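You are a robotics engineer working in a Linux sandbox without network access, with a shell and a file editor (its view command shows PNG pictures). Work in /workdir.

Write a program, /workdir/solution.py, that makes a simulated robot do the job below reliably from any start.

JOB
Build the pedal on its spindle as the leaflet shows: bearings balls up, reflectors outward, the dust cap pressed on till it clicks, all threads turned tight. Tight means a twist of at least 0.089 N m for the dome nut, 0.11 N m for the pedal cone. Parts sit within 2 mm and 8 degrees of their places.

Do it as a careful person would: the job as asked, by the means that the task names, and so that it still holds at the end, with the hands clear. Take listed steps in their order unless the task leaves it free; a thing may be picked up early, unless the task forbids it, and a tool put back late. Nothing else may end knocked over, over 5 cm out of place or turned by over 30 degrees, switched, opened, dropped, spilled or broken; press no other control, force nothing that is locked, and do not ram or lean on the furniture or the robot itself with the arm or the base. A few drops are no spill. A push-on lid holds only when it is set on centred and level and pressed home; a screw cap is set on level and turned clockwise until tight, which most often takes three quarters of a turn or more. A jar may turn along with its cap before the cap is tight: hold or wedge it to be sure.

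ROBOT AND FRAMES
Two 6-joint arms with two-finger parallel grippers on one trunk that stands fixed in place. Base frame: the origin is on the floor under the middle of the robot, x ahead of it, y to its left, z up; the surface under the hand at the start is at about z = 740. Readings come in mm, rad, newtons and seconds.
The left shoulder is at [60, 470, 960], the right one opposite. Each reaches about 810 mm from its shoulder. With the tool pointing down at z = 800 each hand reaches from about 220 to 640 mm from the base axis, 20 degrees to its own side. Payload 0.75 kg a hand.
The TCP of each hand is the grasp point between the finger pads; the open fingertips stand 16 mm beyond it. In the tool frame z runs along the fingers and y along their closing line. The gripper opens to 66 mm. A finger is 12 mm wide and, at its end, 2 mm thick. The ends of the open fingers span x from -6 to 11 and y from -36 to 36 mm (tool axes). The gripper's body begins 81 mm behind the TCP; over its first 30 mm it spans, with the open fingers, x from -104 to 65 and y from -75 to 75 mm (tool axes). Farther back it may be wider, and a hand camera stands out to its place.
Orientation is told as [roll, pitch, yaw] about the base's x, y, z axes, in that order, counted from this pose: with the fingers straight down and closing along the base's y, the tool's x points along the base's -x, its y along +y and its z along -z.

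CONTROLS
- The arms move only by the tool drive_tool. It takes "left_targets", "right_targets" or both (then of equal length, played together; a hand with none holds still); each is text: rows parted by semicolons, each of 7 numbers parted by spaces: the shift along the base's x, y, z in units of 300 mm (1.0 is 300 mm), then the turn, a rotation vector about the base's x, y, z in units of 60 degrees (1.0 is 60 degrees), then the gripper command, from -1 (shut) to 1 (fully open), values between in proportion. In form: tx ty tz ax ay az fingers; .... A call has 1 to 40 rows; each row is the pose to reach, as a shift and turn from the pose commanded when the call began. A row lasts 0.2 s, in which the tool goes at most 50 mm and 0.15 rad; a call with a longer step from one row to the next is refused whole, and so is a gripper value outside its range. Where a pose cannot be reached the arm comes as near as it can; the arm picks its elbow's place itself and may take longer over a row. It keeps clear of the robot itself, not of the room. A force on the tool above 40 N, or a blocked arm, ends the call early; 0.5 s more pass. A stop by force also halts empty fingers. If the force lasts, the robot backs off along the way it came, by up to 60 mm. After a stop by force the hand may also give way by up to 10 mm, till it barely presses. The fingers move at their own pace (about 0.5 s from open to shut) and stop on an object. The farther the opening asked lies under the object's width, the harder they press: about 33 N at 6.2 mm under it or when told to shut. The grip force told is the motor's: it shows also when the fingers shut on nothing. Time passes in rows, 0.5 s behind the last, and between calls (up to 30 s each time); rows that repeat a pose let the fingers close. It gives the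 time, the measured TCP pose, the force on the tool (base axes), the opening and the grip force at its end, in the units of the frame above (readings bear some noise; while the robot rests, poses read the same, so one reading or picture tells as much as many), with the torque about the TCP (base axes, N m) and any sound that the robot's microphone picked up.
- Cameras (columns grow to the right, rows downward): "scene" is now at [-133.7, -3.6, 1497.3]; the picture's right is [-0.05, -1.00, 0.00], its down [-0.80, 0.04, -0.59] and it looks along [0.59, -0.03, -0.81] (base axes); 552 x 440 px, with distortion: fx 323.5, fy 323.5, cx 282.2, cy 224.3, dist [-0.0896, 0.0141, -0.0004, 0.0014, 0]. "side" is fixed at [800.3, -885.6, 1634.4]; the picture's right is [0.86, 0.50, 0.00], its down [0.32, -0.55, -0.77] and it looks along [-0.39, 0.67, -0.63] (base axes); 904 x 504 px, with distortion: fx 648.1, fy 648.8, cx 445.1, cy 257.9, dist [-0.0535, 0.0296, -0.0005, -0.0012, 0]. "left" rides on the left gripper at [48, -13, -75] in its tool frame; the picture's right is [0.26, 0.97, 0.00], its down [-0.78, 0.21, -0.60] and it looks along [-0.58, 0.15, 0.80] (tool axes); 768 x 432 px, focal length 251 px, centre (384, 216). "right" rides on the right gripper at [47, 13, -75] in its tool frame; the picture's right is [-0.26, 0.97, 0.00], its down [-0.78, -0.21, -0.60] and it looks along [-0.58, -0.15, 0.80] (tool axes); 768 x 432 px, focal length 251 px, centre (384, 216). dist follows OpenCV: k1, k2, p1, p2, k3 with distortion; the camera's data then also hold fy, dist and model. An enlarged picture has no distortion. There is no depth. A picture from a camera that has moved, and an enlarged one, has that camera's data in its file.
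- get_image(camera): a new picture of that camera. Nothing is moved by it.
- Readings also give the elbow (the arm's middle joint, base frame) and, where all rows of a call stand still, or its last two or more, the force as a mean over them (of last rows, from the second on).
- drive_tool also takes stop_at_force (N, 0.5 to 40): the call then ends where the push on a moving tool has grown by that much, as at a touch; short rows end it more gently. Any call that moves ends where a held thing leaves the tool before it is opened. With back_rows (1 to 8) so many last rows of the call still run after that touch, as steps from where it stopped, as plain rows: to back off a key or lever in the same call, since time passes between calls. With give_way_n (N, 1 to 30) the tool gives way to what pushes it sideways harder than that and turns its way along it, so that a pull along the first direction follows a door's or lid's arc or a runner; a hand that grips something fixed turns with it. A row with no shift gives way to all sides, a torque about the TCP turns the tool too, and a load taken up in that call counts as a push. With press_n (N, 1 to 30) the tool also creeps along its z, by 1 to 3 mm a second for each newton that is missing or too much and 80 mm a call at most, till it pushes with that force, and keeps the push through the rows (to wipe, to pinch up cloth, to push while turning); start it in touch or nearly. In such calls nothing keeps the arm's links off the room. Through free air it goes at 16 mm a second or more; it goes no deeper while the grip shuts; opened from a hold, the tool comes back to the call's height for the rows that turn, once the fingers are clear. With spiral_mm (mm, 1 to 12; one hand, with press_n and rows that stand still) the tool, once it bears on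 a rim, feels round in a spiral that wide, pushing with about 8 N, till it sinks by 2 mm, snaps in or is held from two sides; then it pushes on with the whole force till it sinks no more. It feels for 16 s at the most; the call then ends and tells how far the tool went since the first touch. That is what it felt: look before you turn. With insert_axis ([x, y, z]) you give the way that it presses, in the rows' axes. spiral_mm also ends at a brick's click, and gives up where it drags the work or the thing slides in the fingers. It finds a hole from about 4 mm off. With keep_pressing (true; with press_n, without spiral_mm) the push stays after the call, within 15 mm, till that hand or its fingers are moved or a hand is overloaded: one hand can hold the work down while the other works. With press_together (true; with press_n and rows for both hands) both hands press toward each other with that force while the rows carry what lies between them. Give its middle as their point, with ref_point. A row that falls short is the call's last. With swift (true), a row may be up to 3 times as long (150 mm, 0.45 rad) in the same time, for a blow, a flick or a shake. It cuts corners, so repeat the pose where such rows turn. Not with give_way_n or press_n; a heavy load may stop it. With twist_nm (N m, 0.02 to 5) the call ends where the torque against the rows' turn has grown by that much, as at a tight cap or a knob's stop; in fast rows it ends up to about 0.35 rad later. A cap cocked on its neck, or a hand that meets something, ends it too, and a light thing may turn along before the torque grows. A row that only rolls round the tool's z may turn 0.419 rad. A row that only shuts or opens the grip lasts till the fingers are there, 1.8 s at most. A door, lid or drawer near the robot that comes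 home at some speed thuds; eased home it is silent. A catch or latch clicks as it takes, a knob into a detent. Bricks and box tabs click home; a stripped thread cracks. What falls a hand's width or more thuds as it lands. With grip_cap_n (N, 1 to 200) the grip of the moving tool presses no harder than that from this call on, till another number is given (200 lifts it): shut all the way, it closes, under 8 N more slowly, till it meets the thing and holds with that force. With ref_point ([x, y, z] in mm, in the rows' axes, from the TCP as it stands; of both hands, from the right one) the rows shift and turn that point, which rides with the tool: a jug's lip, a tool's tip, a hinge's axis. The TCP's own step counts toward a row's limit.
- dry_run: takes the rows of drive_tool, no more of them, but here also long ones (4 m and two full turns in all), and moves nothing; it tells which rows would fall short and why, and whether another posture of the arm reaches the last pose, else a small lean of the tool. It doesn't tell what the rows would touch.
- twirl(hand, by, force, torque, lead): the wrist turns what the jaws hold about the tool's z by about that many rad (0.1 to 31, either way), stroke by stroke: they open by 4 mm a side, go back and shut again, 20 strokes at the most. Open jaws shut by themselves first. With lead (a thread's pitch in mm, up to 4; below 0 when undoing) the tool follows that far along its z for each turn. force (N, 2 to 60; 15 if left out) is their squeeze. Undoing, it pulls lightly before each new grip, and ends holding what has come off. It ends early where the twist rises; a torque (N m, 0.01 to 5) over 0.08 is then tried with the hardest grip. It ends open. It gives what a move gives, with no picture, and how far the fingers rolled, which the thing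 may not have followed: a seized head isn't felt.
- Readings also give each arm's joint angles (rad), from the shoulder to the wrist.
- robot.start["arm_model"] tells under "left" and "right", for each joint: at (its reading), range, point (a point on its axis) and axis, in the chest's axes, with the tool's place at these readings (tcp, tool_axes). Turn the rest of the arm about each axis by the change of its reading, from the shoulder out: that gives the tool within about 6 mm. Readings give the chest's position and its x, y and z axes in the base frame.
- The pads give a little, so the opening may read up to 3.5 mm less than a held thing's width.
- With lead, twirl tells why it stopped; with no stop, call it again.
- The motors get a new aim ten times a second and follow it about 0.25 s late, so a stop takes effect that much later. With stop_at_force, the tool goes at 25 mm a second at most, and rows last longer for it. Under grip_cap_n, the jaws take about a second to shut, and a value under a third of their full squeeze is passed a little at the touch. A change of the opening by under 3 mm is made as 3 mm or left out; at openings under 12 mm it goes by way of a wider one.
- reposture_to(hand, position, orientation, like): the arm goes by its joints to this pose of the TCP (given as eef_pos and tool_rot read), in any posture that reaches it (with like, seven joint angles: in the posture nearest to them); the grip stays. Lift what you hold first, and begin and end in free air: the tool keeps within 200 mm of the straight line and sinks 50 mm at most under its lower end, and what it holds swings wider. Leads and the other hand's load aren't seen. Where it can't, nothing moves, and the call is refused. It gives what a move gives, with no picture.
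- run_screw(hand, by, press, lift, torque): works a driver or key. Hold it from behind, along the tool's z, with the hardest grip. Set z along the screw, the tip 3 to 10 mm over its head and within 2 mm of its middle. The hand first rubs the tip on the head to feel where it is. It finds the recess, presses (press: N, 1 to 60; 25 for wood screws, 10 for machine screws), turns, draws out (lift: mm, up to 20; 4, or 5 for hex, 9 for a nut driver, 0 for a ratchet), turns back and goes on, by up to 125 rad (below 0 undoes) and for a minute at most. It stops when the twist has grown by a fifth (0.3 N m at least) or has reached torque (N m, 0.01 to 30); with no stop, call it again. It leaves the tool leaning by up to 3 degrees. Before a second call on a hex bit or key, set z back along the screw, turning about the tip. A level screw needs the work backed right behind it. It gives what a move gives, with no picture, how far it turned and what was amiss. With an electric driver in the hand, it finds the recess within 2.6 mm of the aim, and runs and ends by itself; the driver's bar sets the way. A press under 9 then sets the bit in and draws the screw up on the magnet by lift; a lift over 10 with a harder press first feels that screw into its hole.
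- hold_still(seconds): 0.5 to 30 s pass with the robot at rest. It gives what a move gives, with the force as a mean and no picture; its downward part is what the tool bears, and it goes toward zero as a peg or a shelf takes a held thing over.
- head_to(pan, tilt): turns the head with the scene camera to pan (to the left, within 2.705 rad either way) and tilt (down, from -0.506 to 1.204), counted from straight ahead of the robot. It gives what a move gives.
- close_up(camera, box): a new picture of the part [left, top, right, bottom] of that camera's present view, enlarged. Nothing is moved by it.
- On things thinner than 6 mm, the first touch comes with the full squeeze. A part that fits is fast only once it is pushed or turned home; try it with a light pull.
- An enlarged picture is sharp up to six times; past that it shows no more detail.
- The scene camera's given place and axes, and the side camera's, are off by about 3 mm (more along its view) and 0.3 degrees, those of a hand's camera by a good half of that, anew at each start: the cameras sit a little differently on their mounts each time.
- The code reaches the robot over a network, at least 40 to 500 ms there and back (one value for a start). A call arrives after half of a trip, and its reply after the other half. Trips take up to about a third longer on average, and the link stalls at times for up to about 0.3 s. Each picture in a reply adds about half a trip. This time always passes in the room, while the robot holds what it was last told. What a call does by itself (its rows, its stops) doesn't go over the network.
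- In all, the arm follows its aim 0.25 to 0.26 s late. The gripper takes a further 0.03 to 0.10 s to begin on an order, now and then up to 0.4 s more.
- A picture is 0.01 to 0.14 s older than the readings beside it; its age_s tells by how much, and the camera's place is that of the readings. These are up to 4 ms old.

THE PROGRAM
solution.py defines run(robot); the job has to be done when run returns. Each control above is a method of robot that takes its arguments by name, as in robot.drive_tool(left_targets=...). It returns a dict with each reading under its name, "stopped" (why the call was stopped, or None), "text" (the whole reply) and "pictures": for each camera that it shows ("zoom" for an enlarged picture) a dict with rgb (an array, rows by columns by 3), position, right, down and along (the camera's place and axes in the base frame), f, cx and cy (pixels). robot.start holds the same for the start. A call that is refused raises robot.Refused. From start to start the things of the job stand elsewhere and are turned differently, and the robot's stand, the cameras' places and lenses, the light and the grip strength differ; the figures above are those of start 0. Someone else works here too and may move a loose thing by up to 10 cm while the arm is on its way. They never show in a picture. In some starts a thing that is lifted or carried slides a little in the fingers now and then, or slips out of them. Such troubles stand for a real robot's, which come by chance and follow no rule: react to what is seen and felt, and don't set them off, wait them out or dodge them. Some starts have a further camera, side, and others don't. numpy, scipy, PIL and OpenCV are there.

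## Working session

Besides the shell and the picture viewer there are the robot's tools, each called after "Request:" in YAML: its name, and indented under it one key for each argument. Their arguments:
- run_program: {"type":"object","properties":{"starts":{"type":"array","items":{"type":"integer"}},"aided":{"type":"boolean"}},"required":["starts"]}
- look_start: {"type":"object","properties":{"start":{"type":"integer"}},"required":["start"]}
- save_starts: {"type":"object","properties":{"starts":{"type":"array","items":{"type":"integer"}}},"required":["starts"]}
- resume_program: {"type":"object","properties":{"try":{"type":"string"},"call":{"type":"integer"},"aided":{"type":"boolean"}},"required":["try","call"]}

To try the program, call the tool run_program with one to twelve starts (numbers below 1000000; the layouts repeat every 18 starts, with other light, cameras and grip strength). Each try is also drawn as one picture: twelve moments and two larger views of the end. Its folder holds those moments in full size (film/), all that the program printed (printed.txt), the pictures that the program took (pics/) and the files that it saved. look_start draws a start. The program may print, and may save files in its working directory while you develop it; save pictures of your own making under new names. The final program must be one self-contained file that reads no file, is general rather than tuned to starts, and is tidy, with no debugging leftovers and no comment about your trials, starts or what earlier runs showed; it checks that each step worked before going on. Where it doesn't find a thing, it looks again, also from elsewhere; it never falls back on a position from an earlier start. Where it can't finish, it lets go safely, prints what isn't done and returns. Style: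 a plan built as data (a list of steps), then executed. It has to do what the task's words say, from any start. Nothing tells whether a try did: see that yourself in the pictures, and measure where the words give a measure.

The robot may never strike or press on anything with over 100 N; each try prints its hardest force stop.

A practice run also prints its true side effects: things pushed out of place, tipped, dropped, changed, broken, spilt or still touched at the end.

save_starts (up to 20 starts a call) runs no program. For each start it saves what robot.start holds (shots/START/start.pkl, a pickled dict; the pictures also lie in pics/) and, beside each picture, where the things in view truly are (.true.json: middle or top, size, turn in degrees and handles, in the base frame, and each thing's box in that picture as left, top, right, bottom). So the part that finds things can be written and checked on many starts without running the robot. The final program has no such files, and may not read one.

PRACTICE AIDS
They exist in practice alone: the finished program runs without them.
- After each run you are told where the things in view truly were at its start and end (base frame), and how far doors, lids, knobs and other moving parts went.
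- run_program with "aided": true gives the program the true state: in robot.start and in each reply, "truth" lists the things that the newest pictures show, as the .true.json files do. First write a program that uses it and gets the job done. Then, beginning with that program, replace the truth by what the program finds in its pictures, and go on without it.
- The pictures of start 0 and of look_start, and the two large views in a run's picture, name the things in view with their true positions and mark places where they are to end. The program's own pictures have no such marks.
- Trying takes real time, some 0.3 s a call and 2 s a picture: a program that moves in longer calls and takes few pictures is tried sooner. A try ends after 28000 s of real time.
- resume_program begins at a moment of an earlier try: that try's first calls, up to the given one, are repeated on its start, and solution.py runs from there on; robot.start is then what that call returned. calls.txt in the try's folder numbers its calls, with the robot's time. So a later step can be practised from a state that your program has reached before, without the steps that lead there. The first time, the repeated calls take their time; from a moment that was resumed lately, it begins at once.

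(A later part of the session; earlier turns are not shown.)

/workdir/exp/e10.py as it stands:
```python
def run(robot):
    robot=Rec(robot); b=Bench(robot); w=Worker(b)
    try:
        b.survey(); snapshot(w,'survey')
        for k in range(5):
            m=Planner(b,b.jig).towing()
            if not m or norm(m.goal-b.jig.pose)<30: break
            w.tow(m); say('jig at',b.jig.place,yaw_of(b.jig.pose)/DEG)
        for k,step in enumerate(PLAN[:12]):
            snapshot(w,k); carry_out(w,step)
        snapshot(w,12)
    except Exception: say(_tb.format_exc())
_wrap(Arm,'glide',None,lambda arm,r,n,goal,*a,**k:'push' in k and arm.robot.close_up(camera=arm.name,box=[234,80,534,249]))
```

```bash
cd /workdir && ls runs | tail -8 && wc -l src/*.py exp/trace.py exp/harness.py exp/e10.py
```

```text
020_start5
021_start0
021_start10
021_start8
022_start0
023_start0
023_start10
023_start8
   126 src/10_geometry.py
   233 src/20_shape.py
   232 src/25_models.py
   271 src/30_fit.py
   342 src/40_arm.py
   130 src/45_finding.py
   153 src/50_bench.py
   209 src/60_planning.py
   223 src/70_skills.py
    63 src/80_plan.py
    66 exp/trace.py
    27 exp/harness.py
    13 exp/e10.py
  2088 total
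```

```bash
cd /workdir && cat src/70_skills.py src/80_plan.py
```

```text
# ---------------------------------------------------------------- handling parts

class Worker:
    """Carries out moves, looking as it goes."""

    def __init__(self, bench):
        self.bench, self.robot = bench, bench.robot
        self.arm = bench.arms[0]

    def travel(self, goal):
        """A quick move to the goal by the lowest way that keeps clear of everything."""
        arm, room = self.arm, Room(self.bench)
        ends, routes = (arm.hand, goal), []

        def margin(q):
            hand = arm.linkage.real(arm.linkage.forward(q))
            wanted = min(20, *(0.4 * norm(difference(hand, end) * [1, 1, 0.5, 80, 80, 80]) for end in ends))
            return min(room.gaps(hand, max(arm.gap, arm.opening), arm.load)) - wanted

        for level, inward in itertools.product(np.r_[0, min(end[2, 3] for end in ends) + 20:1030:25], (0, 60)):
            vias = [shifted(end, (-inward * (end[0, 3] > 380), 0, max(0, level - end[2, 3]))) for end in ends]
            path = arm.route(*[via for via, end in zip(vias, ends) if norm(via - end) > 1], goal)
            routes.append((min(map(margin, path[:-2]), default=0), path))
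            if routes[-1][0] >= 0:
                break
        expect(arm.follow(max(routes, key=lambda route: route[0])[1]))

    def park(self):
        if norm(self.arm.hand - self.arm.home) > 60:
            self.travel(self.arm.home)
        self.arm.go_home()

    def use(self, arm):
        if arm is not self.arm:
            self.park()
            arm.go_home()
        self.arm = arm

    def approach(self, part, plan):
        """Brings a hand before the part, and plans anew until the part lies as the plan took it to."""
        for _ in range(4):
            move, planned = plan(), part.corners
            self.use(move.arm)
            self.arm.opening = move.opening + 12
            self.travel(part.pose @ move.hold @ pose((0, 0, -65)))
            self.bench.study(self.arm, part, afresh=True)
            if KDTree(planned).query(part.corners)[0].max() < 4 and norm(planned - part.corners, axis=1).max() < 8:
                return move
        raise Trouble(f"the {part.name} could not be made out")

    def grasp(self, part, move):
        arm = self.arm
        arm.opening = move.opening
        for back in (20, 0):
            expect(arm.glide(part.pose @ move.hold @ pose((0, 0, -back - 2)), 10))
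            self.bench.study(arm, part, afresh=False)
            arm.settle(part.pose @ move.hold @ pose((0, 0, -back)), across=1.5 if back else 0.8, up=4 if back else 0.3 + 0.25 * move.grip.slack, tilt=2 if back else 1.2)
        arm.set_fingers(move.grip.width - part.kind.squeeze)
        if not -3.5 < arm.gap - move.grip.width < 1.5 or arm.read("gripper_force") < 4:
            raise Trouble(f"the fingers missed the {part.name}")

    def pick(self, part, move):
        self.grasp(part, move)
        arm = self.arm
        held = inverse(arm.hand) @ part.pose @ pose(move.grip.point, move.hold[:3, :3])
        held = pose(held[:3, 3] * (1, 0, 1), swung(held, 1, (0, 1, 0))[:3, :3]) @ inverse(pose(move.grip.point, move.hold[:3, :3]))
        arm.part, arm.load = part, part.moved(held)
        expect(arm.glide(raised(arm.hand, 30), 5))
        self.check_load(move)

    def check_load(self, move, sight=None):
        """Finds how the part sits between the fingers. They keep it centred, but it may slide and tip."""
        arm, load = self.arm, self.arm.load
        if arm.gap < move.grip.width - 3.5 or arm.read("gripper_force") < 3:
            raise Trouble(f"the {load.name} left the fingers")
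        picture = sight.pictures[-1] if sight else arm.picture(carry(arm.hand, load.surroundings(8)))
        pinch = carry(load.pose, move.grip.point)
        play = np.diag(np.array([1.0, 0.25, 1.0, 3 * DEG, 3 * DEG, 1 * DEG]) ** 2)
        for doubtful in (1, 9):
            body = load.moved(spread=doubtful * doubt_at(play, load.place - pinch))
            if settle_on(Sight([picture], arm.mount), [body], body, fingers_at(arm.gap)) > 0.5:
                break
        if body.support < 0.35:
            raise Trouble(f"the {load.name} does not sit right in the fingers")
        load.pose, load.support = body.pose, body.support

    def release(self, move):
        arm = self.arm
        if arm.part:
            arm.part.pose, arm.part.spread = arm.hand @ arm.load.pose, doubt(2, 2, 3, 3)
        arm.part = arm.load = None
        arm.set_fingers(move.opening)

    def withdraw(self, distance=45):
        expect(self.arm.glide(self.arm.hand @ pose((0, 0, -distance)), 9))

    def put_down(self, part, move):
        arm, bench = self.arm, self.bench
        self.travel(raised(move.goal @ inverse(arm.load.pose), 25))
        bench.look(arm, bench.landmark_near(move.goal[:3, 3]))
        self.check_load(move)
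        arm.settle(raised(move.goal @ inverse(arm.load.pose), 12), across=3, up=2, tilt=1.5)
        expect(arm.glide(move.goal @ inverse(arm.load.pose), 3, free=False))
        self.release(move)
        self.withdraw(65)
        part.pose = bench.ground.rested(part.shape, swung(move.goal, 2, UP)[:3, :3], part.middle[None])[0]
        part.spread, part.perches = doubt(5, 0, 0, 5 * bool(part.kind.period)), []
        bench.study(arm, part, afresh=True)

    def tow(self, move):
        """Slides the jig along the table by its collar."""
        bench, jig = self.bench, self.bench.jig
        self.grasp(jig, self.approach(jig, lambda: move))
        arm = self.arm
        start, hold = arm.hand, inverse(jig.pose) @ arm.hand
        for _ in range(2):
            way = (move.goal @ hold - arm.hand)[:3, 3] * (1, 1, 0)
            if norm(way) > 8 and arm.gap > move.grip.width - 1:
                goal = pose([*(arm.hand[:2, 3] + unit(way)[:2] * min(50, norm(way))), start[2, 3]], start[:3, :3])
                arm.glide(goal, 9, free=False, push=10 * unit(way) + 4 * UP)
        self.release(move)
        moved = arm.hand @ inverse(hold)
        jig.pose = upright(*moved[:2, 3], TABLE, yaw_of(moved))
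        self.withdraw(100)
        self.park()
        bench.seek_jig()

    def inspect(self, move, step):
        """Looks at the held part and at what it goes on, and returns its seat as seen now."""
        arm, bench = self.arm, self.bench
        held = arm.load.moved(arm.hand @ arm.load.pose)
        sight = bench.look(arm, bench.jig, np.vstack([held.surroundings(6), around(held.place - 8 * UP, 20)]))
        self.check_load(move, sight)
        guide = bench.guide(step)
        if guide is bench.jig:
            return move.goal
        nominal = bench.jig.pose @ guide.seat
        last, guide.pose = guide.pose, nominal
        seen = bench.refit(sight, guide, doubt(0.5, 0.15, 0.2, 2))
        guide.pose = seen.pose if seen.support > 0.5 else last
        return guide.pose @ inverse(nominal) @ move.goal

    def offset(self, seat):
        """How far the held part is from its seat."""
        return (self.arm.hand @ self.arm.load.pose - seat)[:3, 3]

    def line_up(self, move, step, seat, height, aim):
        """Hovers just over this height above the seat, until a look confirms the aim."""
        arm = self.arm
        for again in range(4):
            above = arm.swung_up(raised(seat, height) @ inverse(arm.load.pose), arm.load.place, 3)
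            if norm(arm.miss(above, arm.load.place)[:3]) > 4:
                expect(arm.glide(raised(above, 0.5)))
            if arm.settle(above, arm.load.place, aim * (1 + 0.3 * again), up=1.5) and again:
                break
            seat = self.inspect(move, step)
        return seat

    def pass_gate(self, move, step, seat, gate):
        """Takes the held part down past an edge on which it could catch."""
        arm, height = self.arm, gate.z - step.z
        for _ in range(10):
            seat = self.line_up(move, step, seat, height, gate.aim)
            arm.dip(arm.load.place, self.offset(seat)[2] - height + min(4.5, height))
            seat = self.inspect(move, step)
            miss = self.offset(seat)
            if norm(miss[:2]) < 1.8 and (miss[2] < height - 2.2 or step.kind.threaded):
                return seat
            expect(arm.glide(raised(arm.hand, height - miss[2] + 3)))
        raise Trouble(f"the {step.kind.name} would not go on")

    def engage(self, move, step):
        """Brings the held part's hole over the spindle or stud, and on to it."""
        self.travel(raised(move.goal, step.depth + 22) @ inverse(self.arm.load.pose))
        seat = self.inspect(move, step)
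        for gate in step.gates:
            seat = self.pass_gate(move, step, seat, gate)
        return seat

    def lower(self, move, step, seat):
        """Takes the part down as near to its seat as the hand can go, in stages too short to strip it from the fingers."""
        arm, room, beyond = self.arm, Room(self.bench), 0.0
        for _ in range(20):
            hand, height = seat @ inverse(arm.load.pose), self.offset(seat)[2]
            drop = next((level for level in np.arange(0, 22, 0.5) if np.all(np.array(room.gaps(raised(hand, level), move.grip.width)) > (0.3, 5))), 22)
            if height < drop + 1.2 or beyond > 5 and height < drop + 2.5:
                return
            stage = drop if height < drop + 13 else max(height - 13, drop + 9)
            beyond += 2 * (stage == drop)
            expect(arm.glide(raised(hand, stage - beyond), 4, free=False))
            caught = self.offset(seat)[2] > stage + 3
            if caught:
                beyond = 0.0
                expect(arm.glide(raised(arm.hand, 3), free=False))
            if caught or stage == drop + 9:
                seat = self.inspect(move, step)
        raise Trouble(f"the {step.kind.name} would not go down")

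    def check_seat(self, part, move):
        """Looks whether the released part sits where it should."""
        bench = self.bench
        part.pose = move.goal
        sight = bench.look(self.arm, bench.jig, part.surroundings(12))
        seen = bench.refit(sight, part, doubt(0.7, 2, 2, 4 * bool(part.kind.period)), 4 if part.kind is NUT else 1)
        miss, part.pose, part.support = difference(seen.pose, move.goal), seen.pose, seen.support
        if seen.support < 0.4 or norm(miss[:3]) > 1.8 or norm(miss[3:5]) > 5 * DEG:
            raise Trouble(f"the {part.name} is not in its seat")
        part.pose = move.goal
        part.seat = inverse(bench.jig.pose) @ move.goal

    def slip_on(self, part, move, step):
        self.lower(move, step, self.engage(move, step))
        self.release(move)
        self.withdraw(25)
        self.check_seat(part, move)

    def screw_on(self, part, move, step):
        self.engage(move, step)

    def press_on(self, part, move, step):
        self.engage(move, step)


# ---------------------------------------------------------------- the plan

@dataclass
class Gate:
    """An edge that a part must pass on its way down."""
    z: float                # above the table
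    aim: float              # how near the part must be aimed there


@dataclass
class Step:
    title: str
    kind: Kind
    action: object
    x: float                # the part's seat on the jig: along it,
    z: float                # and above the table
    gates: list
    guide: Kind = JIG       # what it goes on
    twist: float = 0.0      # N m

    @property
    def depth(self):
        return self.gates[0].z - self.z

    @property
    def seat(self):
        return upright(self.x, 0, self.z, HALF * (self.x < 0))


SPINDLE, SHOULDER, STUD, SLOT, CUP = Gate(129.0, 0.6), Gate(115.5, 0.3), Gate(122.6, 0.4), Gate(111.0, 0.3), Gate(117.7, 0.3)
PLAN = [
    Step("seal", SEAL, Worker.slip_on, 0, 33.7, [SPINDLE, SHOULDER]),
    Step("inner bearing", BEARING, Worker.slip_on, 0, 36.7, [SPINDLE, SHOULDER]),
    Step("studded plate", STUDDED_PLATE, Worker.slip_on, 0, 42.0, [SPINDLE, SHOULDER]),
    Step("barrel", BARREL, Worker.slip_on, 0, 45.0, [SPINDLE, SHOULDER]),
    Step("first tread block", BLOCK, Worker.slip_on, 32.0, 45.0, [STUD], STUDDED_PLATE),
    Step("second tread block", BLOCK, Worker.slip_on, -32.0, 45.0, [STUD], STUDDED_PLATE),
    Step("first reflector", REFLECTOR, Worker.slip_on, 41.5, 48.0, [SLOT], BLOCK),
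    Step("second reflector", REFLECTOR, Worker.slip_on, -41.5, 48.0, [SLOT], BLOCK),
    Step("outer plate", OUTER_PLATE, Worker.slip_on, 0, 111.0, [SPINDLE, STUD], STUDDED_PLATE),
    Step("first washer", WASHER, Worker.slip_on, 32.0, 114.0, [STUD], OUTER_PLATE),
    Step("second washer", WASHER, Worker.slip_on, -32.0, 114.0, [STUD], OUTER_PLATE),
    Step("first dome nut", NUT, Worker.screw_on, 32.0, 115.6, [STUD], OUTER_PLATE, 0.16),
    Step("second dome nut", NUT, Worker.screw_on, -32.0, 115.6, [STUD], OUTER_PLATE, 0.16),
    Step("outer bearing", BEARING, Worker.slip_on, 0, 114.0, [SPINDLE, CUP]),
    Step("cone", CONE, Worker.screw_on, 0, 119.2, [SPINDLE], twist=0.2),
    Step("dust cap", CAP, Worker.press_on, 0, 114.0, [SPINDLE]),
]


def carry_out(worker, step):
    bench = worker.bench
    part = next(part for part in bench.parts if part.kind is step.kind and part.seat is None)
    for _ in range(4):
        move = worker.approach(part, lambda: Planner(bench, part).next_move(bench.jig.pose @ step.seat, step.depth))
        worker.pick(part, move)
        if move.final:
            return step.action(worker, part, move, step)
        worker.put_down(part, move)


def run(robot):
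    pass
```

```bash
cd /workdir && cat src/40_arm.py src/50_bench.py
```

```text
# ---------------------------------------------------------------- the arms

FLANGE = ry(-np.pi / 2) @ TOOL_DOWN
JOINT_LOW = np.array([-2.6, -1.2, 0.62, -1.5, 0.35, -2.85])
JOINT_HIGH = np.array([2.6, 1.16, 2.7, 1.5, 2.1, 2.85])
FULL_OPENING = 66.0
FINGER_TIP = 16.5
GRIPPER = gripper_shape()
COMPLIANCE = 1 / np.array([130e3, 265e3, 230e3, 120e3, 120e3, 15e3])
FINGERS = {side: finger_shape(side) for side in (1, -1)}


class Trouble(Exception):
    """A step did not go as it should."""


def expect(stopped):
    if stopped:
        raise Trouble(stopped)


def fingers_at(opening):
    """Both fingers, in the tool's axes."""
    return [Body(shape, pose((0, side * opening / 2, 0))) for side, shape in FINGERS.items()]


def enlarged(robot, camera, lens, points):
    """An enlarged picture that holds these points, which are given in the camera's axes."""
    pixels = np.clip(lens.project(points), 0, lens.size)
    low, high = pixels.min(0), pixels.max(0)
    half = lens.size * max(1 / 6, *((high - low) / lens.size)) / 2
    middle = np.clip((low + high) / 2, half, lens.size - half)
    box = [int(round(value)) for value in (*(middle - half), *(middle + half))]
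    return Picture(robot.close_up(camera=camera, box=box)["pictures"]["zoom"])


class Linkage:
    """An arm's geometry, and a filter that learns how the real hand strays from the one it reads."""

    # joint offsets, sag under load, twist of the hand, shift of the table, twist at this posture
    SPREAD = np.r_[[0.025] * 6, [0.02] * 4, [1.5] * 3, [0.01] * 3, [6, 6, 3], [0.8] * 3, [0.005] * 3]

    def __init__(self, shoulder):
        self.shoulder = np.array(shoulder, float)
        self.errors = np.zeros(len(self.SPREAD))
        self.doubt = np.diag(self.SPREAD ** 2)
        self.posture = np.zeros(6)

    def forward(self, q):
        upper = rz(q[0]) @ ry(q[1])
        fore = upper @ ry(q[2] - np.pi / 2)
        hand = fore @ rx(q[3]) @ ry(q[4]) @ rx(q[5])
        return pose(self.shoulder + upper @ [60, 0, 300] + 300 * fore[:, 0] + 200 * hand[:, 0], hand @ FLANGE)

    def wrist(self, frame):
        return frame[:3, 3] - 200 * frame[:3, 2] - self.shoulder

    def joints(self, frame):
        wrist, upper = self.wrist(frame), np.hypot(60, 300)
        span, waist = norm(wrist), np.arctan2(wrist[1], wrist[0])
        rise = np.arcsin(wrist[2] / span)
        upper_rise = rise + np.arccos(min(1, (upper ** 2 + span ** 2 - 300 ** 2) / (2 * upper * span)))
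        fore_rise = rise - np.arccos(min(1, (300 ** 2 + span ** 2 - upper ** 2) / (600 * span)))
        lift = np.arctan2(300, 60) - upper_rise
        m = (rz(waist) @ ry(-fore_rise)).T @ frame[:3, :3] @ FLANGE.T
        return np.array([waist, lift, np.pi / 2 - fore_rise - lift, np.arctan2(m[1, 0], -m[2, 0]),
                         np.arccos(np.clip(m[0, 0], -1, 1)), np.arctan2(m[0, 1], m[0, 2])])

    def jacobian(self, q, point=(0, 0, 0)):
        """The twist of a point of the hand for each joint's turn."""
        upper = rz(q[0]) @ ry(q[1])
        fore = upper @ ry(q[2] - np.pi / 2)
        hand, elbow = self.forward(q), self.shoulder + upper @ [60, 0, 300]
        axes = np.array([UP, upper[:, 1], upper[:, 1], fore[:, 0], fore @ rx(q[3])[:, 1], hand[:3, 2]])
        pivots = np.array([self.shoulder] * 2 + [elbow] + [elbow + 300 * fore[:, 0]] * 3)
        return np.c_[np.cross(axes, carry(hand, point) - pivots), axes].T

    def loads(self, q):
        """How hard gravity pulls at each joint, from about -1 to 1."""
        return -self.jacobian(q, (0, 0, -100))[2] / [500, 500, 300, 100, 100, 100]

    def real(self, told, errors=None):
        e = self.errors if errors is None else errors
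        q = self.joints(told)
        bent = self.forward(q + e[:6] + np.r_[0, e[6:10], 0] * self.loads(q)) @ inverse(self.forward(q)) @ told
        return nudged(shifted(bent @ nudged(np.eye(4), e[10:16]), e[16:19]), e[19:])

    def to_tell(self, real):
        told = real
        for _ in range(4):
            told = nudged(told, difference(real, self.real(told)))
        return told

    def _rates(self, told):
        here = self.real(told)
        return np.array([difference(self.real(told, self.errors + step), here) for step in np.diag(self.SPREAD / 100)]).T * 100 / self.SPREAD

    def foresee(self, told):
        """The real pose, and its covariance, after the arm has come to this reading."""
        q = self.joints(told)
        kept = np.r_[np.ones(19), np.full(6, np.exp(-0.05 - norm(q - self.posture)))]
        self.errors, self.posture = self.errors * kept, q
        self.doubt = self.doubt * np.outer(kept, kept) + np.diag((1 - kept ** 2) * self.SPREAD ** 2)
        rates = self._rates(told)
        return self.real(told), rates @ self.doubt @ rates.T

    def learn(self, told, real, covariance):
        before = self.errors
        for _ in range(2):
            rates = self._rates(told)
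            gain = self.doubt @ rates.T @ np.linalg.inv(rates @ self.doubt @ rates.T + covariance)
            self.errors = before + gain @ (difference(real, self.real(told)) + rates @ (self.errors - before))
        self.doubt = self.doubt - gain @ rates @ self.doubt

    def strain(self, real):
        """A cost that grows as the joints near their limits at this pose, and is infinite past them."""
        q = self.joints(real) - self.errors[:6]
        margins = np.minimum(q - JOINT_LOW, JOINT_HIGH - q)
        return np.exp(-margins / 0.12).sum() + 0.06 * q[5] ** 2 if margins.min() > 0 else np.inf

    def eased(self, told, limit=590.0):
        """The pose, leant about the fingers as far as the arm needs to reach it."""
        for _ in range(40):
            wrist = self.wrist(told)
            if norm(wrist) <= limit + 0.5:
                break
            told = nudged(told, np.r_[0, 0, 0, unit(np.cross(told[:3, 2], wrist)) * min(0.1, (norm(wrist) - limit) / 200)])
        return told


class Bands:
    """Each joint sticks within a band about its aim. A filter learns where the bands lie."""

    # a stray of the commanded pose, the bands' middles, their half widths
    SPREAD = np.r_[np.zeros(6), np.array([1, 8, 5, 2, 3, 1, 0.6, 4, 2.5, 1.2, 1.2, 0.8]) / 1000]

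    def __init__(self, linkage):
        self.linkage = linkage
        self.errors, self.doubt = np.zeros(12), np.diag(self.SPREAD ** 2)

    def aim(self, q, ways=0):
        """Where to aim joints that are to come to q in these directions, or to stay there."""
        loads = self.linkage.loads(q)
        middle = loads * [0, 0.03, 0.006, 0.004, 0.004, 0] + self.errors[:6]
        half = [0.0024, 0.004, 0.006, 0.003, 0.0045, 0.0035] + abs(loads) * [0, 0.016, 0, 0, 0, 0] + self.errors[6:]
        return q - middle + ways * half

    def reset_stray(self, spread):
        self.doubt = block_diag(spread, self.doubt[6:, 6:])

    def learn(self, before, wanted, reached, ways):
        """Learns from a move through free air, and tells by which twist the commanded pose was off."""
        self.doubt += np.diag(self.SPREAD ** 2) * (0.004 + 0.2 * min(1, norm(wanted - before)))
        back, driven = np.linalg.pinv(self.linkage.jacobian(wanted)), abs(ways) == 1
        scatter = back @ doubt(0.35, 0.35, 0.09, 0.09) @ back.T + np.diag(self.SPREAD[6:12] / 3) ** 2
        miss = reached - wanted - 0.7 * np.sqrt(np.diag(scatter)) * ways * (ways * (reached - before) < 0.0005)
        rates = np.c_[back, np.eye(6), -np.diag(ways)][driven]
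        expected = rates @ self.doubt @ rates.T + scatter[driven][:, driven]
        gain, limit = self.doubt @ rates.T @ np.linalg.inv(expected), 3 * np.sqrt(np.diag(expected))
        step = gain @ np.clip(miss[driven], -limit, limit)
        self.errors = np.clip(self.errors + step[6:], -2.5 * self.SPREAD[6:], 2.5 * self.SPREAD[6:])
        self.doubt -= gain @ rates @ self.doubt
        return step[:6]


class Arm:
    """Moves one arm, allowing for its sag and friction."""

    def __init__(self, robot, name):
        self.robot, self.name, self.side = robot, name, 1 if name == "left" else -1
        self.linkage = Linkage((60, 470 * self.side, 960))
        self.note(robot.start)
        self.command = self.told
        self.lens = Picture(robot.start["pictures"][name])
        self.mount = self.told_mount = inverse(self.told) @ self.lens.told
        self.opening = FULL_OPENING
        self.bands = Bands(self.linkage)
        self.part = self.load = None        # what it holds, and its shape in the tool's axes
        self.home = pose((300, 480 * self.side, 1010), TOOL_DOWN)

    def read(self, key):
        return np.array(self.reply[f"{self.name}_{key}"], float)

    def note(self, reply):
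        self.reply = reply
        self.told = pose(self.read("eef_pos"), Rotation.from_euler("xyz", self.read("tool_rot")).as_matrix() @ TOOL_DOWN)

    @property
    def q(self):
        return self.linkage.joints(self.told)

    @property
    def hand(self):
        return self.linkage.real(self.told)

    @property
    def gap(self):
        return float(self.read("finger_gap"))

    def go_home(self):
        self.command = self.home
        self.bands.reset_stray(doubt(0, 0, 0, 0))
        self.note(self.robot.reposture_to(hand=self.name, position=list(self.home[:3, 3]), orientation=[0, 0, 0]))

    def take_over(self):
        """After a stop, the arm is aimed about where it stays put."""
        self.command = self.linkage.forward(self.bands.aim(self.q))
        self.bands.reset_stray(doubt(2, 4, 0.5, 0.3))

    def drive(self, frames, opening=None, **options):
        """Commands these poses in turn, then the opening. Tells why the arm stopped early, if it did."""
        dense, last = [], self.command
        for frame in frames:
            step = difference(frame, last)
            count = int(max(norm(step[:3]) / 49, norm(step[3:]) / 0.147)) + 1
            dense += [(nudged(last, step * (k + 1) / count), self.opening) for k in range(count)]
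            last = frame
        if opening is not None:
            self.opening = float(np.clip(opening, 0, FULL_OPENING))
            dense.append((dense[-1][0], self.opening))
        for first in range(0, len(dense), 40):
            chunk = dense[first:first + 40]
            rows = [[*difference(frame, self.command) / np.repeat([300, 60 * DEG], 3), 2 * gap / FULL_OPENING - 1] for frame, gap in chunk]
            text = "; ".join(" ".join(f"{value:.6f}" for value in row) for row in rows)
            self.note(self.robot.drive_tool(**{f"{self.name}_targets": text}, **options))
            self.command = chunk[-1][0]
            if self.reply["stopped"]:
                self.take_over()
                return self.reply["stopped"]
        return None

    def follow(self, path, free=True, push=(0, 0, 0), **options):
        """Takes the joints along the path, against a push in N; free tells that nothing is touched on the way."""
        path = np.vstack([self.q, path])
        ways = np.clip(np.diff(path, axis=0) / 0.0003, -1, 1)
        if len(path) > 2:
            ways = np.vstack([0.8 * ways[0], ways])
        aims = [self.bands.aim(q, way) + COMPLIANCE * (np.array(push) @ self.linkage.jacobian(q, (0, 0, FINGER_TIP))[:3])
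                for q, way in zip(path[-len(ways):], ways)]
        stopped = self.drive([self.linkage.forward(q) for q in aims], **options)
        if free and not stopped:
            self.command = nudged(self.command, self.bands.learn(path[0], path[-1], self.q, ways[-1]))
        return stopped

    def route(self, *goals):
        """The joints' path for a quick move by way of these poses."""
        linkage, path = self.linkage, [self.q]
        for goal in goals:
            start, end = path[-1], linkage.joints(linkage.eased(linkage.to_tell(linkage.eased(goal, 594)), 596))
            frames = linkage.forward(start), linkage.forward(end)
            count = int(max(norm(frames[1][:3, 3] - frames[0][:3, 3]) / 32, max(abs(end - start)) / 0.13)) + 1
            for share in np.arange(1, count + 1) / count:
                frame = linkage.forward(start + share * (end - start))
                frame[:3, 3] = frames[0][:3, 3] + share * (frames[1][:3, 3] - frames[0][:3, 3])
                path.append(linkage.joints(linkage.eased(frame, 596)))
        path.insert(-1, 0.2 * path[-2] + 0.8 * path[-1])
        return path[1:]

    def glide(self, goal, pace=5.0, **options):
        """A slow, straight move; the pace is in mm a row."""
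        start = self.hand
        way = difference(goal, start)
        count = int(max(norm(way[:3]), 150 * norm(way[3:])) / pace) + 1
        frames = [nudged(start, way * (k + 1) / count) for k in range(count)]
        return self.follow([self.linkage.joints(self.linkage.eased(self.linkage.to_tell(frame), 597)) for frame in frames], **options)

    def miss(self, goal, point):
        """The twist about a point of the hand that would bring the hand to the goal."""
        return difference(goal @ pose(point), self.hand @ pose(point))

    def trim(self, wanted, rates):
        """One small step with as few joints as will do, since each that moves adds its own scatter."""
        steps = []
        for count in range(1, 7):
            for chosen in map(list, itertools.combinations(range(6), count)):
                step = np.zeros(6)
                step[chosen] = np.linalg.lstsq(rates[:, chosen], wanted, rcond=None)[0]
                steps.append((np.sum((rates @ step - wanted) ** 2) + 0.35 * (count + (2 in chosen)), step))
        return self.follow([self.q + min(steps, key=lambda option: option[0])[1]])

    def settle(self, goal, point=(0, 0, FINGER_TIP), across=0.6, up=0.8, tilt=0.9, tries=14):
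        """Steps until a point of the hand is where the goal puts it; up counts along the shoulder's swing.

        Tells whether it was there from the first.
        """
        scale = np.diag(1 / np.array([across, across, up, tilt * DEG, tilt * DEG, 0.7 * DEG]))
        swing = self.linkage.jacobian(self.q, point)[:3, 1]
        scale[:2, 2] = -swing[:2] / swing[2] / across
        for attempt in range(tries):
            shares = scale @ self.miss(goal, point)
            if max(norm(shares[:2]), abs(shares[2]), norm(shares[3:])) < 1 + 0.05 * attempt:
                return attempt == 0
            expect(self.trim(shares, scale @ self.linkage.jacobian(self.q, point)))
        return False

    def swung_up(self, hand, point, height):
        """The hand's pose when the shoulder alone has raised a point of it by this height."""
        q = self.linkage.joints(hand)
        q[1] += height / self.linkage.jacobian(q, point)[2, 1]
        return self.linkage.forward(q)

    def dip(self, point, depth):
        """Lowers a point of the hand by the shoulder alone, which keeps it best on its line. If held up, it pushes lightly."""
        level = carry(self.told, point)[2] - depth
        for more in (0.5, 3.0):
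            left = carry(self.told, point)[2] - level
            if left > 1.5:
                expect(self.follow([self.linkage.joints(self.swung_up(self.told, point, -(left + more) * k / 3)) for k in (1, 2, 3)], free=False))

    def set_fingers(self, opening):
        """Relaxes the joints first, or the fingers' jolt would set them sliding."""
        for _ in range(3):
            if not self.follow([self.q], free=False, opening=opening):
                return

    def picture(self, points=None):
        """A picture from the hand's camera, enlarged on these points if any are given."""
        if points is None:
            picture = Picture(self.robot.get_image(camera=self.name)["pictures"][self.name])
        else:
            picture = enlarged(self.robot, self.name, self.lens, carry(inverse(self.hand @ self.mount), points))
        told = picture.told @ inverse(self.told_mount)
        if norm(difference(told, self.told) * [1, 1, 1, 100, 100, 100]) > 0.7:
            self.told = told
        return picture

    def sight(self, pictures):
        """The hand camera's pictures, from where it is thought to be."""
        hand, covariance = self.linkage.foresee(self.told)
        riders = [body.moved(inverse(self.mount) @ body.pose) for body in fingers_at(self.gap) + [self.load] if body]
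        return Sight(pictures, hand @ self.mount, doubt_at(covariance, hand[:3, :3] @ self.mount[:3, 3]), riders)

    def align_camera(self):
        """Finds by the fingers' edges how the camera sits on the hand."""
        picture = self.picture(carry(self.hand, [(0, side * (self.gap / 2 + 17), 0) for side in FINGERS]))
        view = self.told_mount[:3, 2]
        spread = doubt(1.1, 1.1, 0.1, 0.1) + block_diag(6 * np.outer(view, view), np.zeros((3, 3)))
        sight = Sight([picture], self.told_mount, spread)
        if settle_on(sight, fingers_at(self.gap), sight) > 0.7:
            self.mount = sight.pose


# ---------------------------------------------------------------- what is on the table

WORK_AREA = np.vstack([(470, 0, TABLE) + box(500, 1000, 0), (850, 0, TABLE + 270)])
FOUND = 0.42


class Bench:
    """What is known of the things on the table, and the looking that keeps it true."""

    def __init__(self, robot):
        self.robot = robot
        self.arms = [Arm(robot, name) for name in ("left", "right")]
        self.lens = Picture(robot.start["pictures"]["scene"])
        self.ground, self.furniture, self.parts = Ground(), [Body(platform_shape(), pose())], []
        self.head = self.jig = self.foreign = None

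    @property
    def fitted(self):
        return [part for part in self.parts if part.seat is not None]

    def bodies(self, *without):
        """Everything that stands on the table."""
        left_out = [*without, *(arm.part for arm in self.arms)]
        return [body for body in (self.jig, *self.ground.mats, *self.furniture, *self.parts) if body and body not in left_out]

    def glance(self, points):
        """The head camera's enlarged view of these points."""
        return Sight([enlarged(self.robot, "scene", self.lens, carry(inverse(self.head), points))], self.head)

    def survey(self):
        for arm in self.arms:
            arm.go_home()
        for pan, tilt in ((0.0, 0.92), (0.2, 0.82), (-0.2, 1.0)):
            self.robot.head_to(pan=pan, tilt=tilt)
            self.head = Picture(self.robot.get_image(camera="scene")["pictures"]["scene"]).told
            if self.find_landmarks():
                break
        else:
            raise Trouble("the jig and the two mats were not all found")
        for mat in self.ground.mats:
            sight = self.glance(carry(mat.pose, box(MAT[0] + 150, MAT[1] + 200, 90)))
            for kind, posts in dict(KIT)[mat.shape]:
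                part = Part(kind.shape, mat.pose, name=kind.name, kind=kind, perches=[mat.pose @ pose(post) for post in posts])
                self.seek(part, sight)
                self.parts.append(part)
        self.foreign = KDTree(Finder(self.glance(WORK_AREA), self.ground, self.bodies(*self.furniture)).foreign())

    def find_landmarks(self):
        """Finds the jig, the mats and the leaflet, and by them corrects the head camera's pose."""
        whole, found, plain_mat = self.glance(WORK_AREA), [], mat_shape([], [])
        for shape, period in ((JIG.shape, HALF), (plain_mat, HALF), (plain_mat, HALF), (leaflet_shape(), WHOLE)):
            found.append(Finder(whole, Ground(), self.furniture + found).find(shape, period))
        if min(body.support for body in found) < 0.15:
            return False
        for k, shapes in enumerate(([JIG.shape], dict(KIT), dict(KIT))):
            finder = Finder(self.glance(found[k].surroundings(25)), Ground(), self.furniture)
            options = [finder.refine(shape, found[k].pose @ upright(0, 0, 0, yaw), 3) for shape in shapes for yaw in (0, HALF)]
            found[k] = max(options, key=lambda body: body.support)
            whole.pictures.append(finder.picture)
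        found, whole.spread = [body.moved(spread=doubt(5, 0, 0, 2)) for body in found], doubt(3, 4, 0.3, 0.3)
        fit([whole], found, self.furniture, (6, 4, 3, 3))
        jig, *mats, leaflet = (body.moved() for body in found)
        if min(body.support for body in (jig, *mats)) < 0.5 or mats[0].shape is mats[1].shape:
            return False
        self.head, self.ground, self.jig = whole.pose, Ground(mats), Part(jig.shape, jig.pose, name=JIG.name, kind=JIG)
        self.furniture.append(leaflet)
        return True

    def match(self, part, sight):
        """The best match for the part in a picture."""
        finder, kind = Finder(sight, self.ground, self.bodies(part)), part.kind
        best = finder.find(kind.shape, kind.period, (), part.perches)
        if best.support < 0.55 and kind.sides:
            best = finder.find(kind.shape, kind.period, kind.sides, part.perches)
        return best

    def seek(self, part, sight):
        """Finds a part with the head camera: in this picture, else anywhere on the table."""
        areas = sorted(itertools.product((310, 560), (-400, -135, 135, 400), (TABLE,)), key=lambda middle: norm(middle - part.place))
        best = None
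        for sight in itertools.chain([sight], (self.glance(middle + box(330, 350, 40)) for middle in areas)):
            body = self.match(part, sight)
            if 0.25 < body.support < 0.55:
                body = self.match(part, self.glance(body.surroundings(20)))
            best = body if best is None or body.support > best.support else best
            if best.support > FOUND:
                break
        if best.support < 0.33:
            raise Trouble(f"the {part.name} was not found")
        part.adopt(best)

    def seek_jig(self):
        """Finds the jig anew with the head camera; what is fitted goes with it."""
        finder = Finder(self.glance(self.jig.surroundings(130)), Ground(), self.furniture)
        rough = finder.find(JIG.shape, HALF)
        finder = Finder(self.glance(rough.surroundings(25)), Ground(), self.furniture)
        turned = HALF * round((yaw_of(self.jig.pose) - yaw_of(rough.pose)) / HALF)
        best = max((finder.refine(JIG.shape, rough.pose @ upright(0, 0, 0, turned + yaw), 2) for yaw in (0, HALF)), key=lambda body: body.support)
        if best.support < 0.3:
            raise Trouble("the jig was not found")
        self.jig.pose = upright(*best.place[:2], TABLE, yaw_of(best.pose))
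        for part in self.fitted:
            part.pose = self.jig.pose @ part.seat

    def guide(self, step):
        """What the step's part goes on."""
        return min((part for part in self.fitted if part.kind is step.guide), key=lambda part: abs(part.seat[0, 3] - step.x), default=self.jig)

    def landmark_near(self, point):
        return min([self.jig, *self.ground.mats], key=lambda body: body.gap(point[None])[0])

    def look(self, arm, anchor, close=None):
        """Takes a picture and a close one of these points, and finds by the anchor where the hand is."""
        if arm.mount is arm.told_mount and not arm.load:
            arm.align_camera()
        sight, bodies = arm.sight([arm.picture()]), self.bodies()
        expected = sight.pose
        sight.spread = 2 * sight.spread
        if settle_on(sight, [anchor], sight, bodies) < 0.45:
            sight.pose = expected
        if close is not None:
            sight.pictures.append(arm.picture(carry(expected @ inverse(sight.pose), close)))
        aids = [body.moved(spread=doubt(1.5, 0.2, 0, 0.4)) for body in [self.jig, *self.ground.mats] if body is not anchor]
        aids += [part.moved(spread=doubt(0.3, 0.15, 0.2, 1)) for part in self.fitted if anchor is self.jig]
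        covariance = fit([sight], [anchor, *aids], bodies, (6, 3, 3), {sight: expected})[sight]
        if anchor.support > 0.45:
            hand = sight.pose @ inverse(arm.mount)
            arm.linkage.learn(arm.told, hand, doubt_at(covariance, hand[:3, 3] - sight.pose[:3, 3]))
        sight.pose, sight.spread = arm.hand @ arm.mount, None
        return sight

    def refit(self, sight, part, spread, turns=1):
        """The part as it best fits the close picture; several turns of it may be tried."""
        sight, middle = replace(sight, pictures=sight.pictures[-1:]), pose(part.shape.bounds[0])
        starts = [part.pose @ middle @ upright(0, 0, 0, k * part.kind.period / turns) @ inverse(middle) for k in range(turns)]
        best = max((part.moved(start, spread) for start in starts), key=lambda body: settle_on(sight, [body], body, self.bodies(part)))
        best.spread = fit([sight], [best], self.bodies(part), (3,), {best: part.pose} if turns == 1 else None)[best]
        return best

    def study(self, arm, part, afresh):
        """Looks at a part on the table from the hand, and corrects its pose."""
        if part is self.jig:
            self.look(arm, part)
            return
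        sight = self.look(arm, self.landmark_near(part.place), part.surroundings(14 if afresh else 7))
        best = self.refit(sight, part, part.spread + doubt(2.5, 0.7, 0.4, 3 * bool(part.kind.period)), 4 if afresh and part.kind.period else 1)
        if best.support < 0.55 and afresh:
            best = max(best, self.match(part, sight), key=lambda body: body.support)
        if best.support < FOUND:
            raise Trouble(f"the {part.name} is not where it was")
        part.adopt(best)
```

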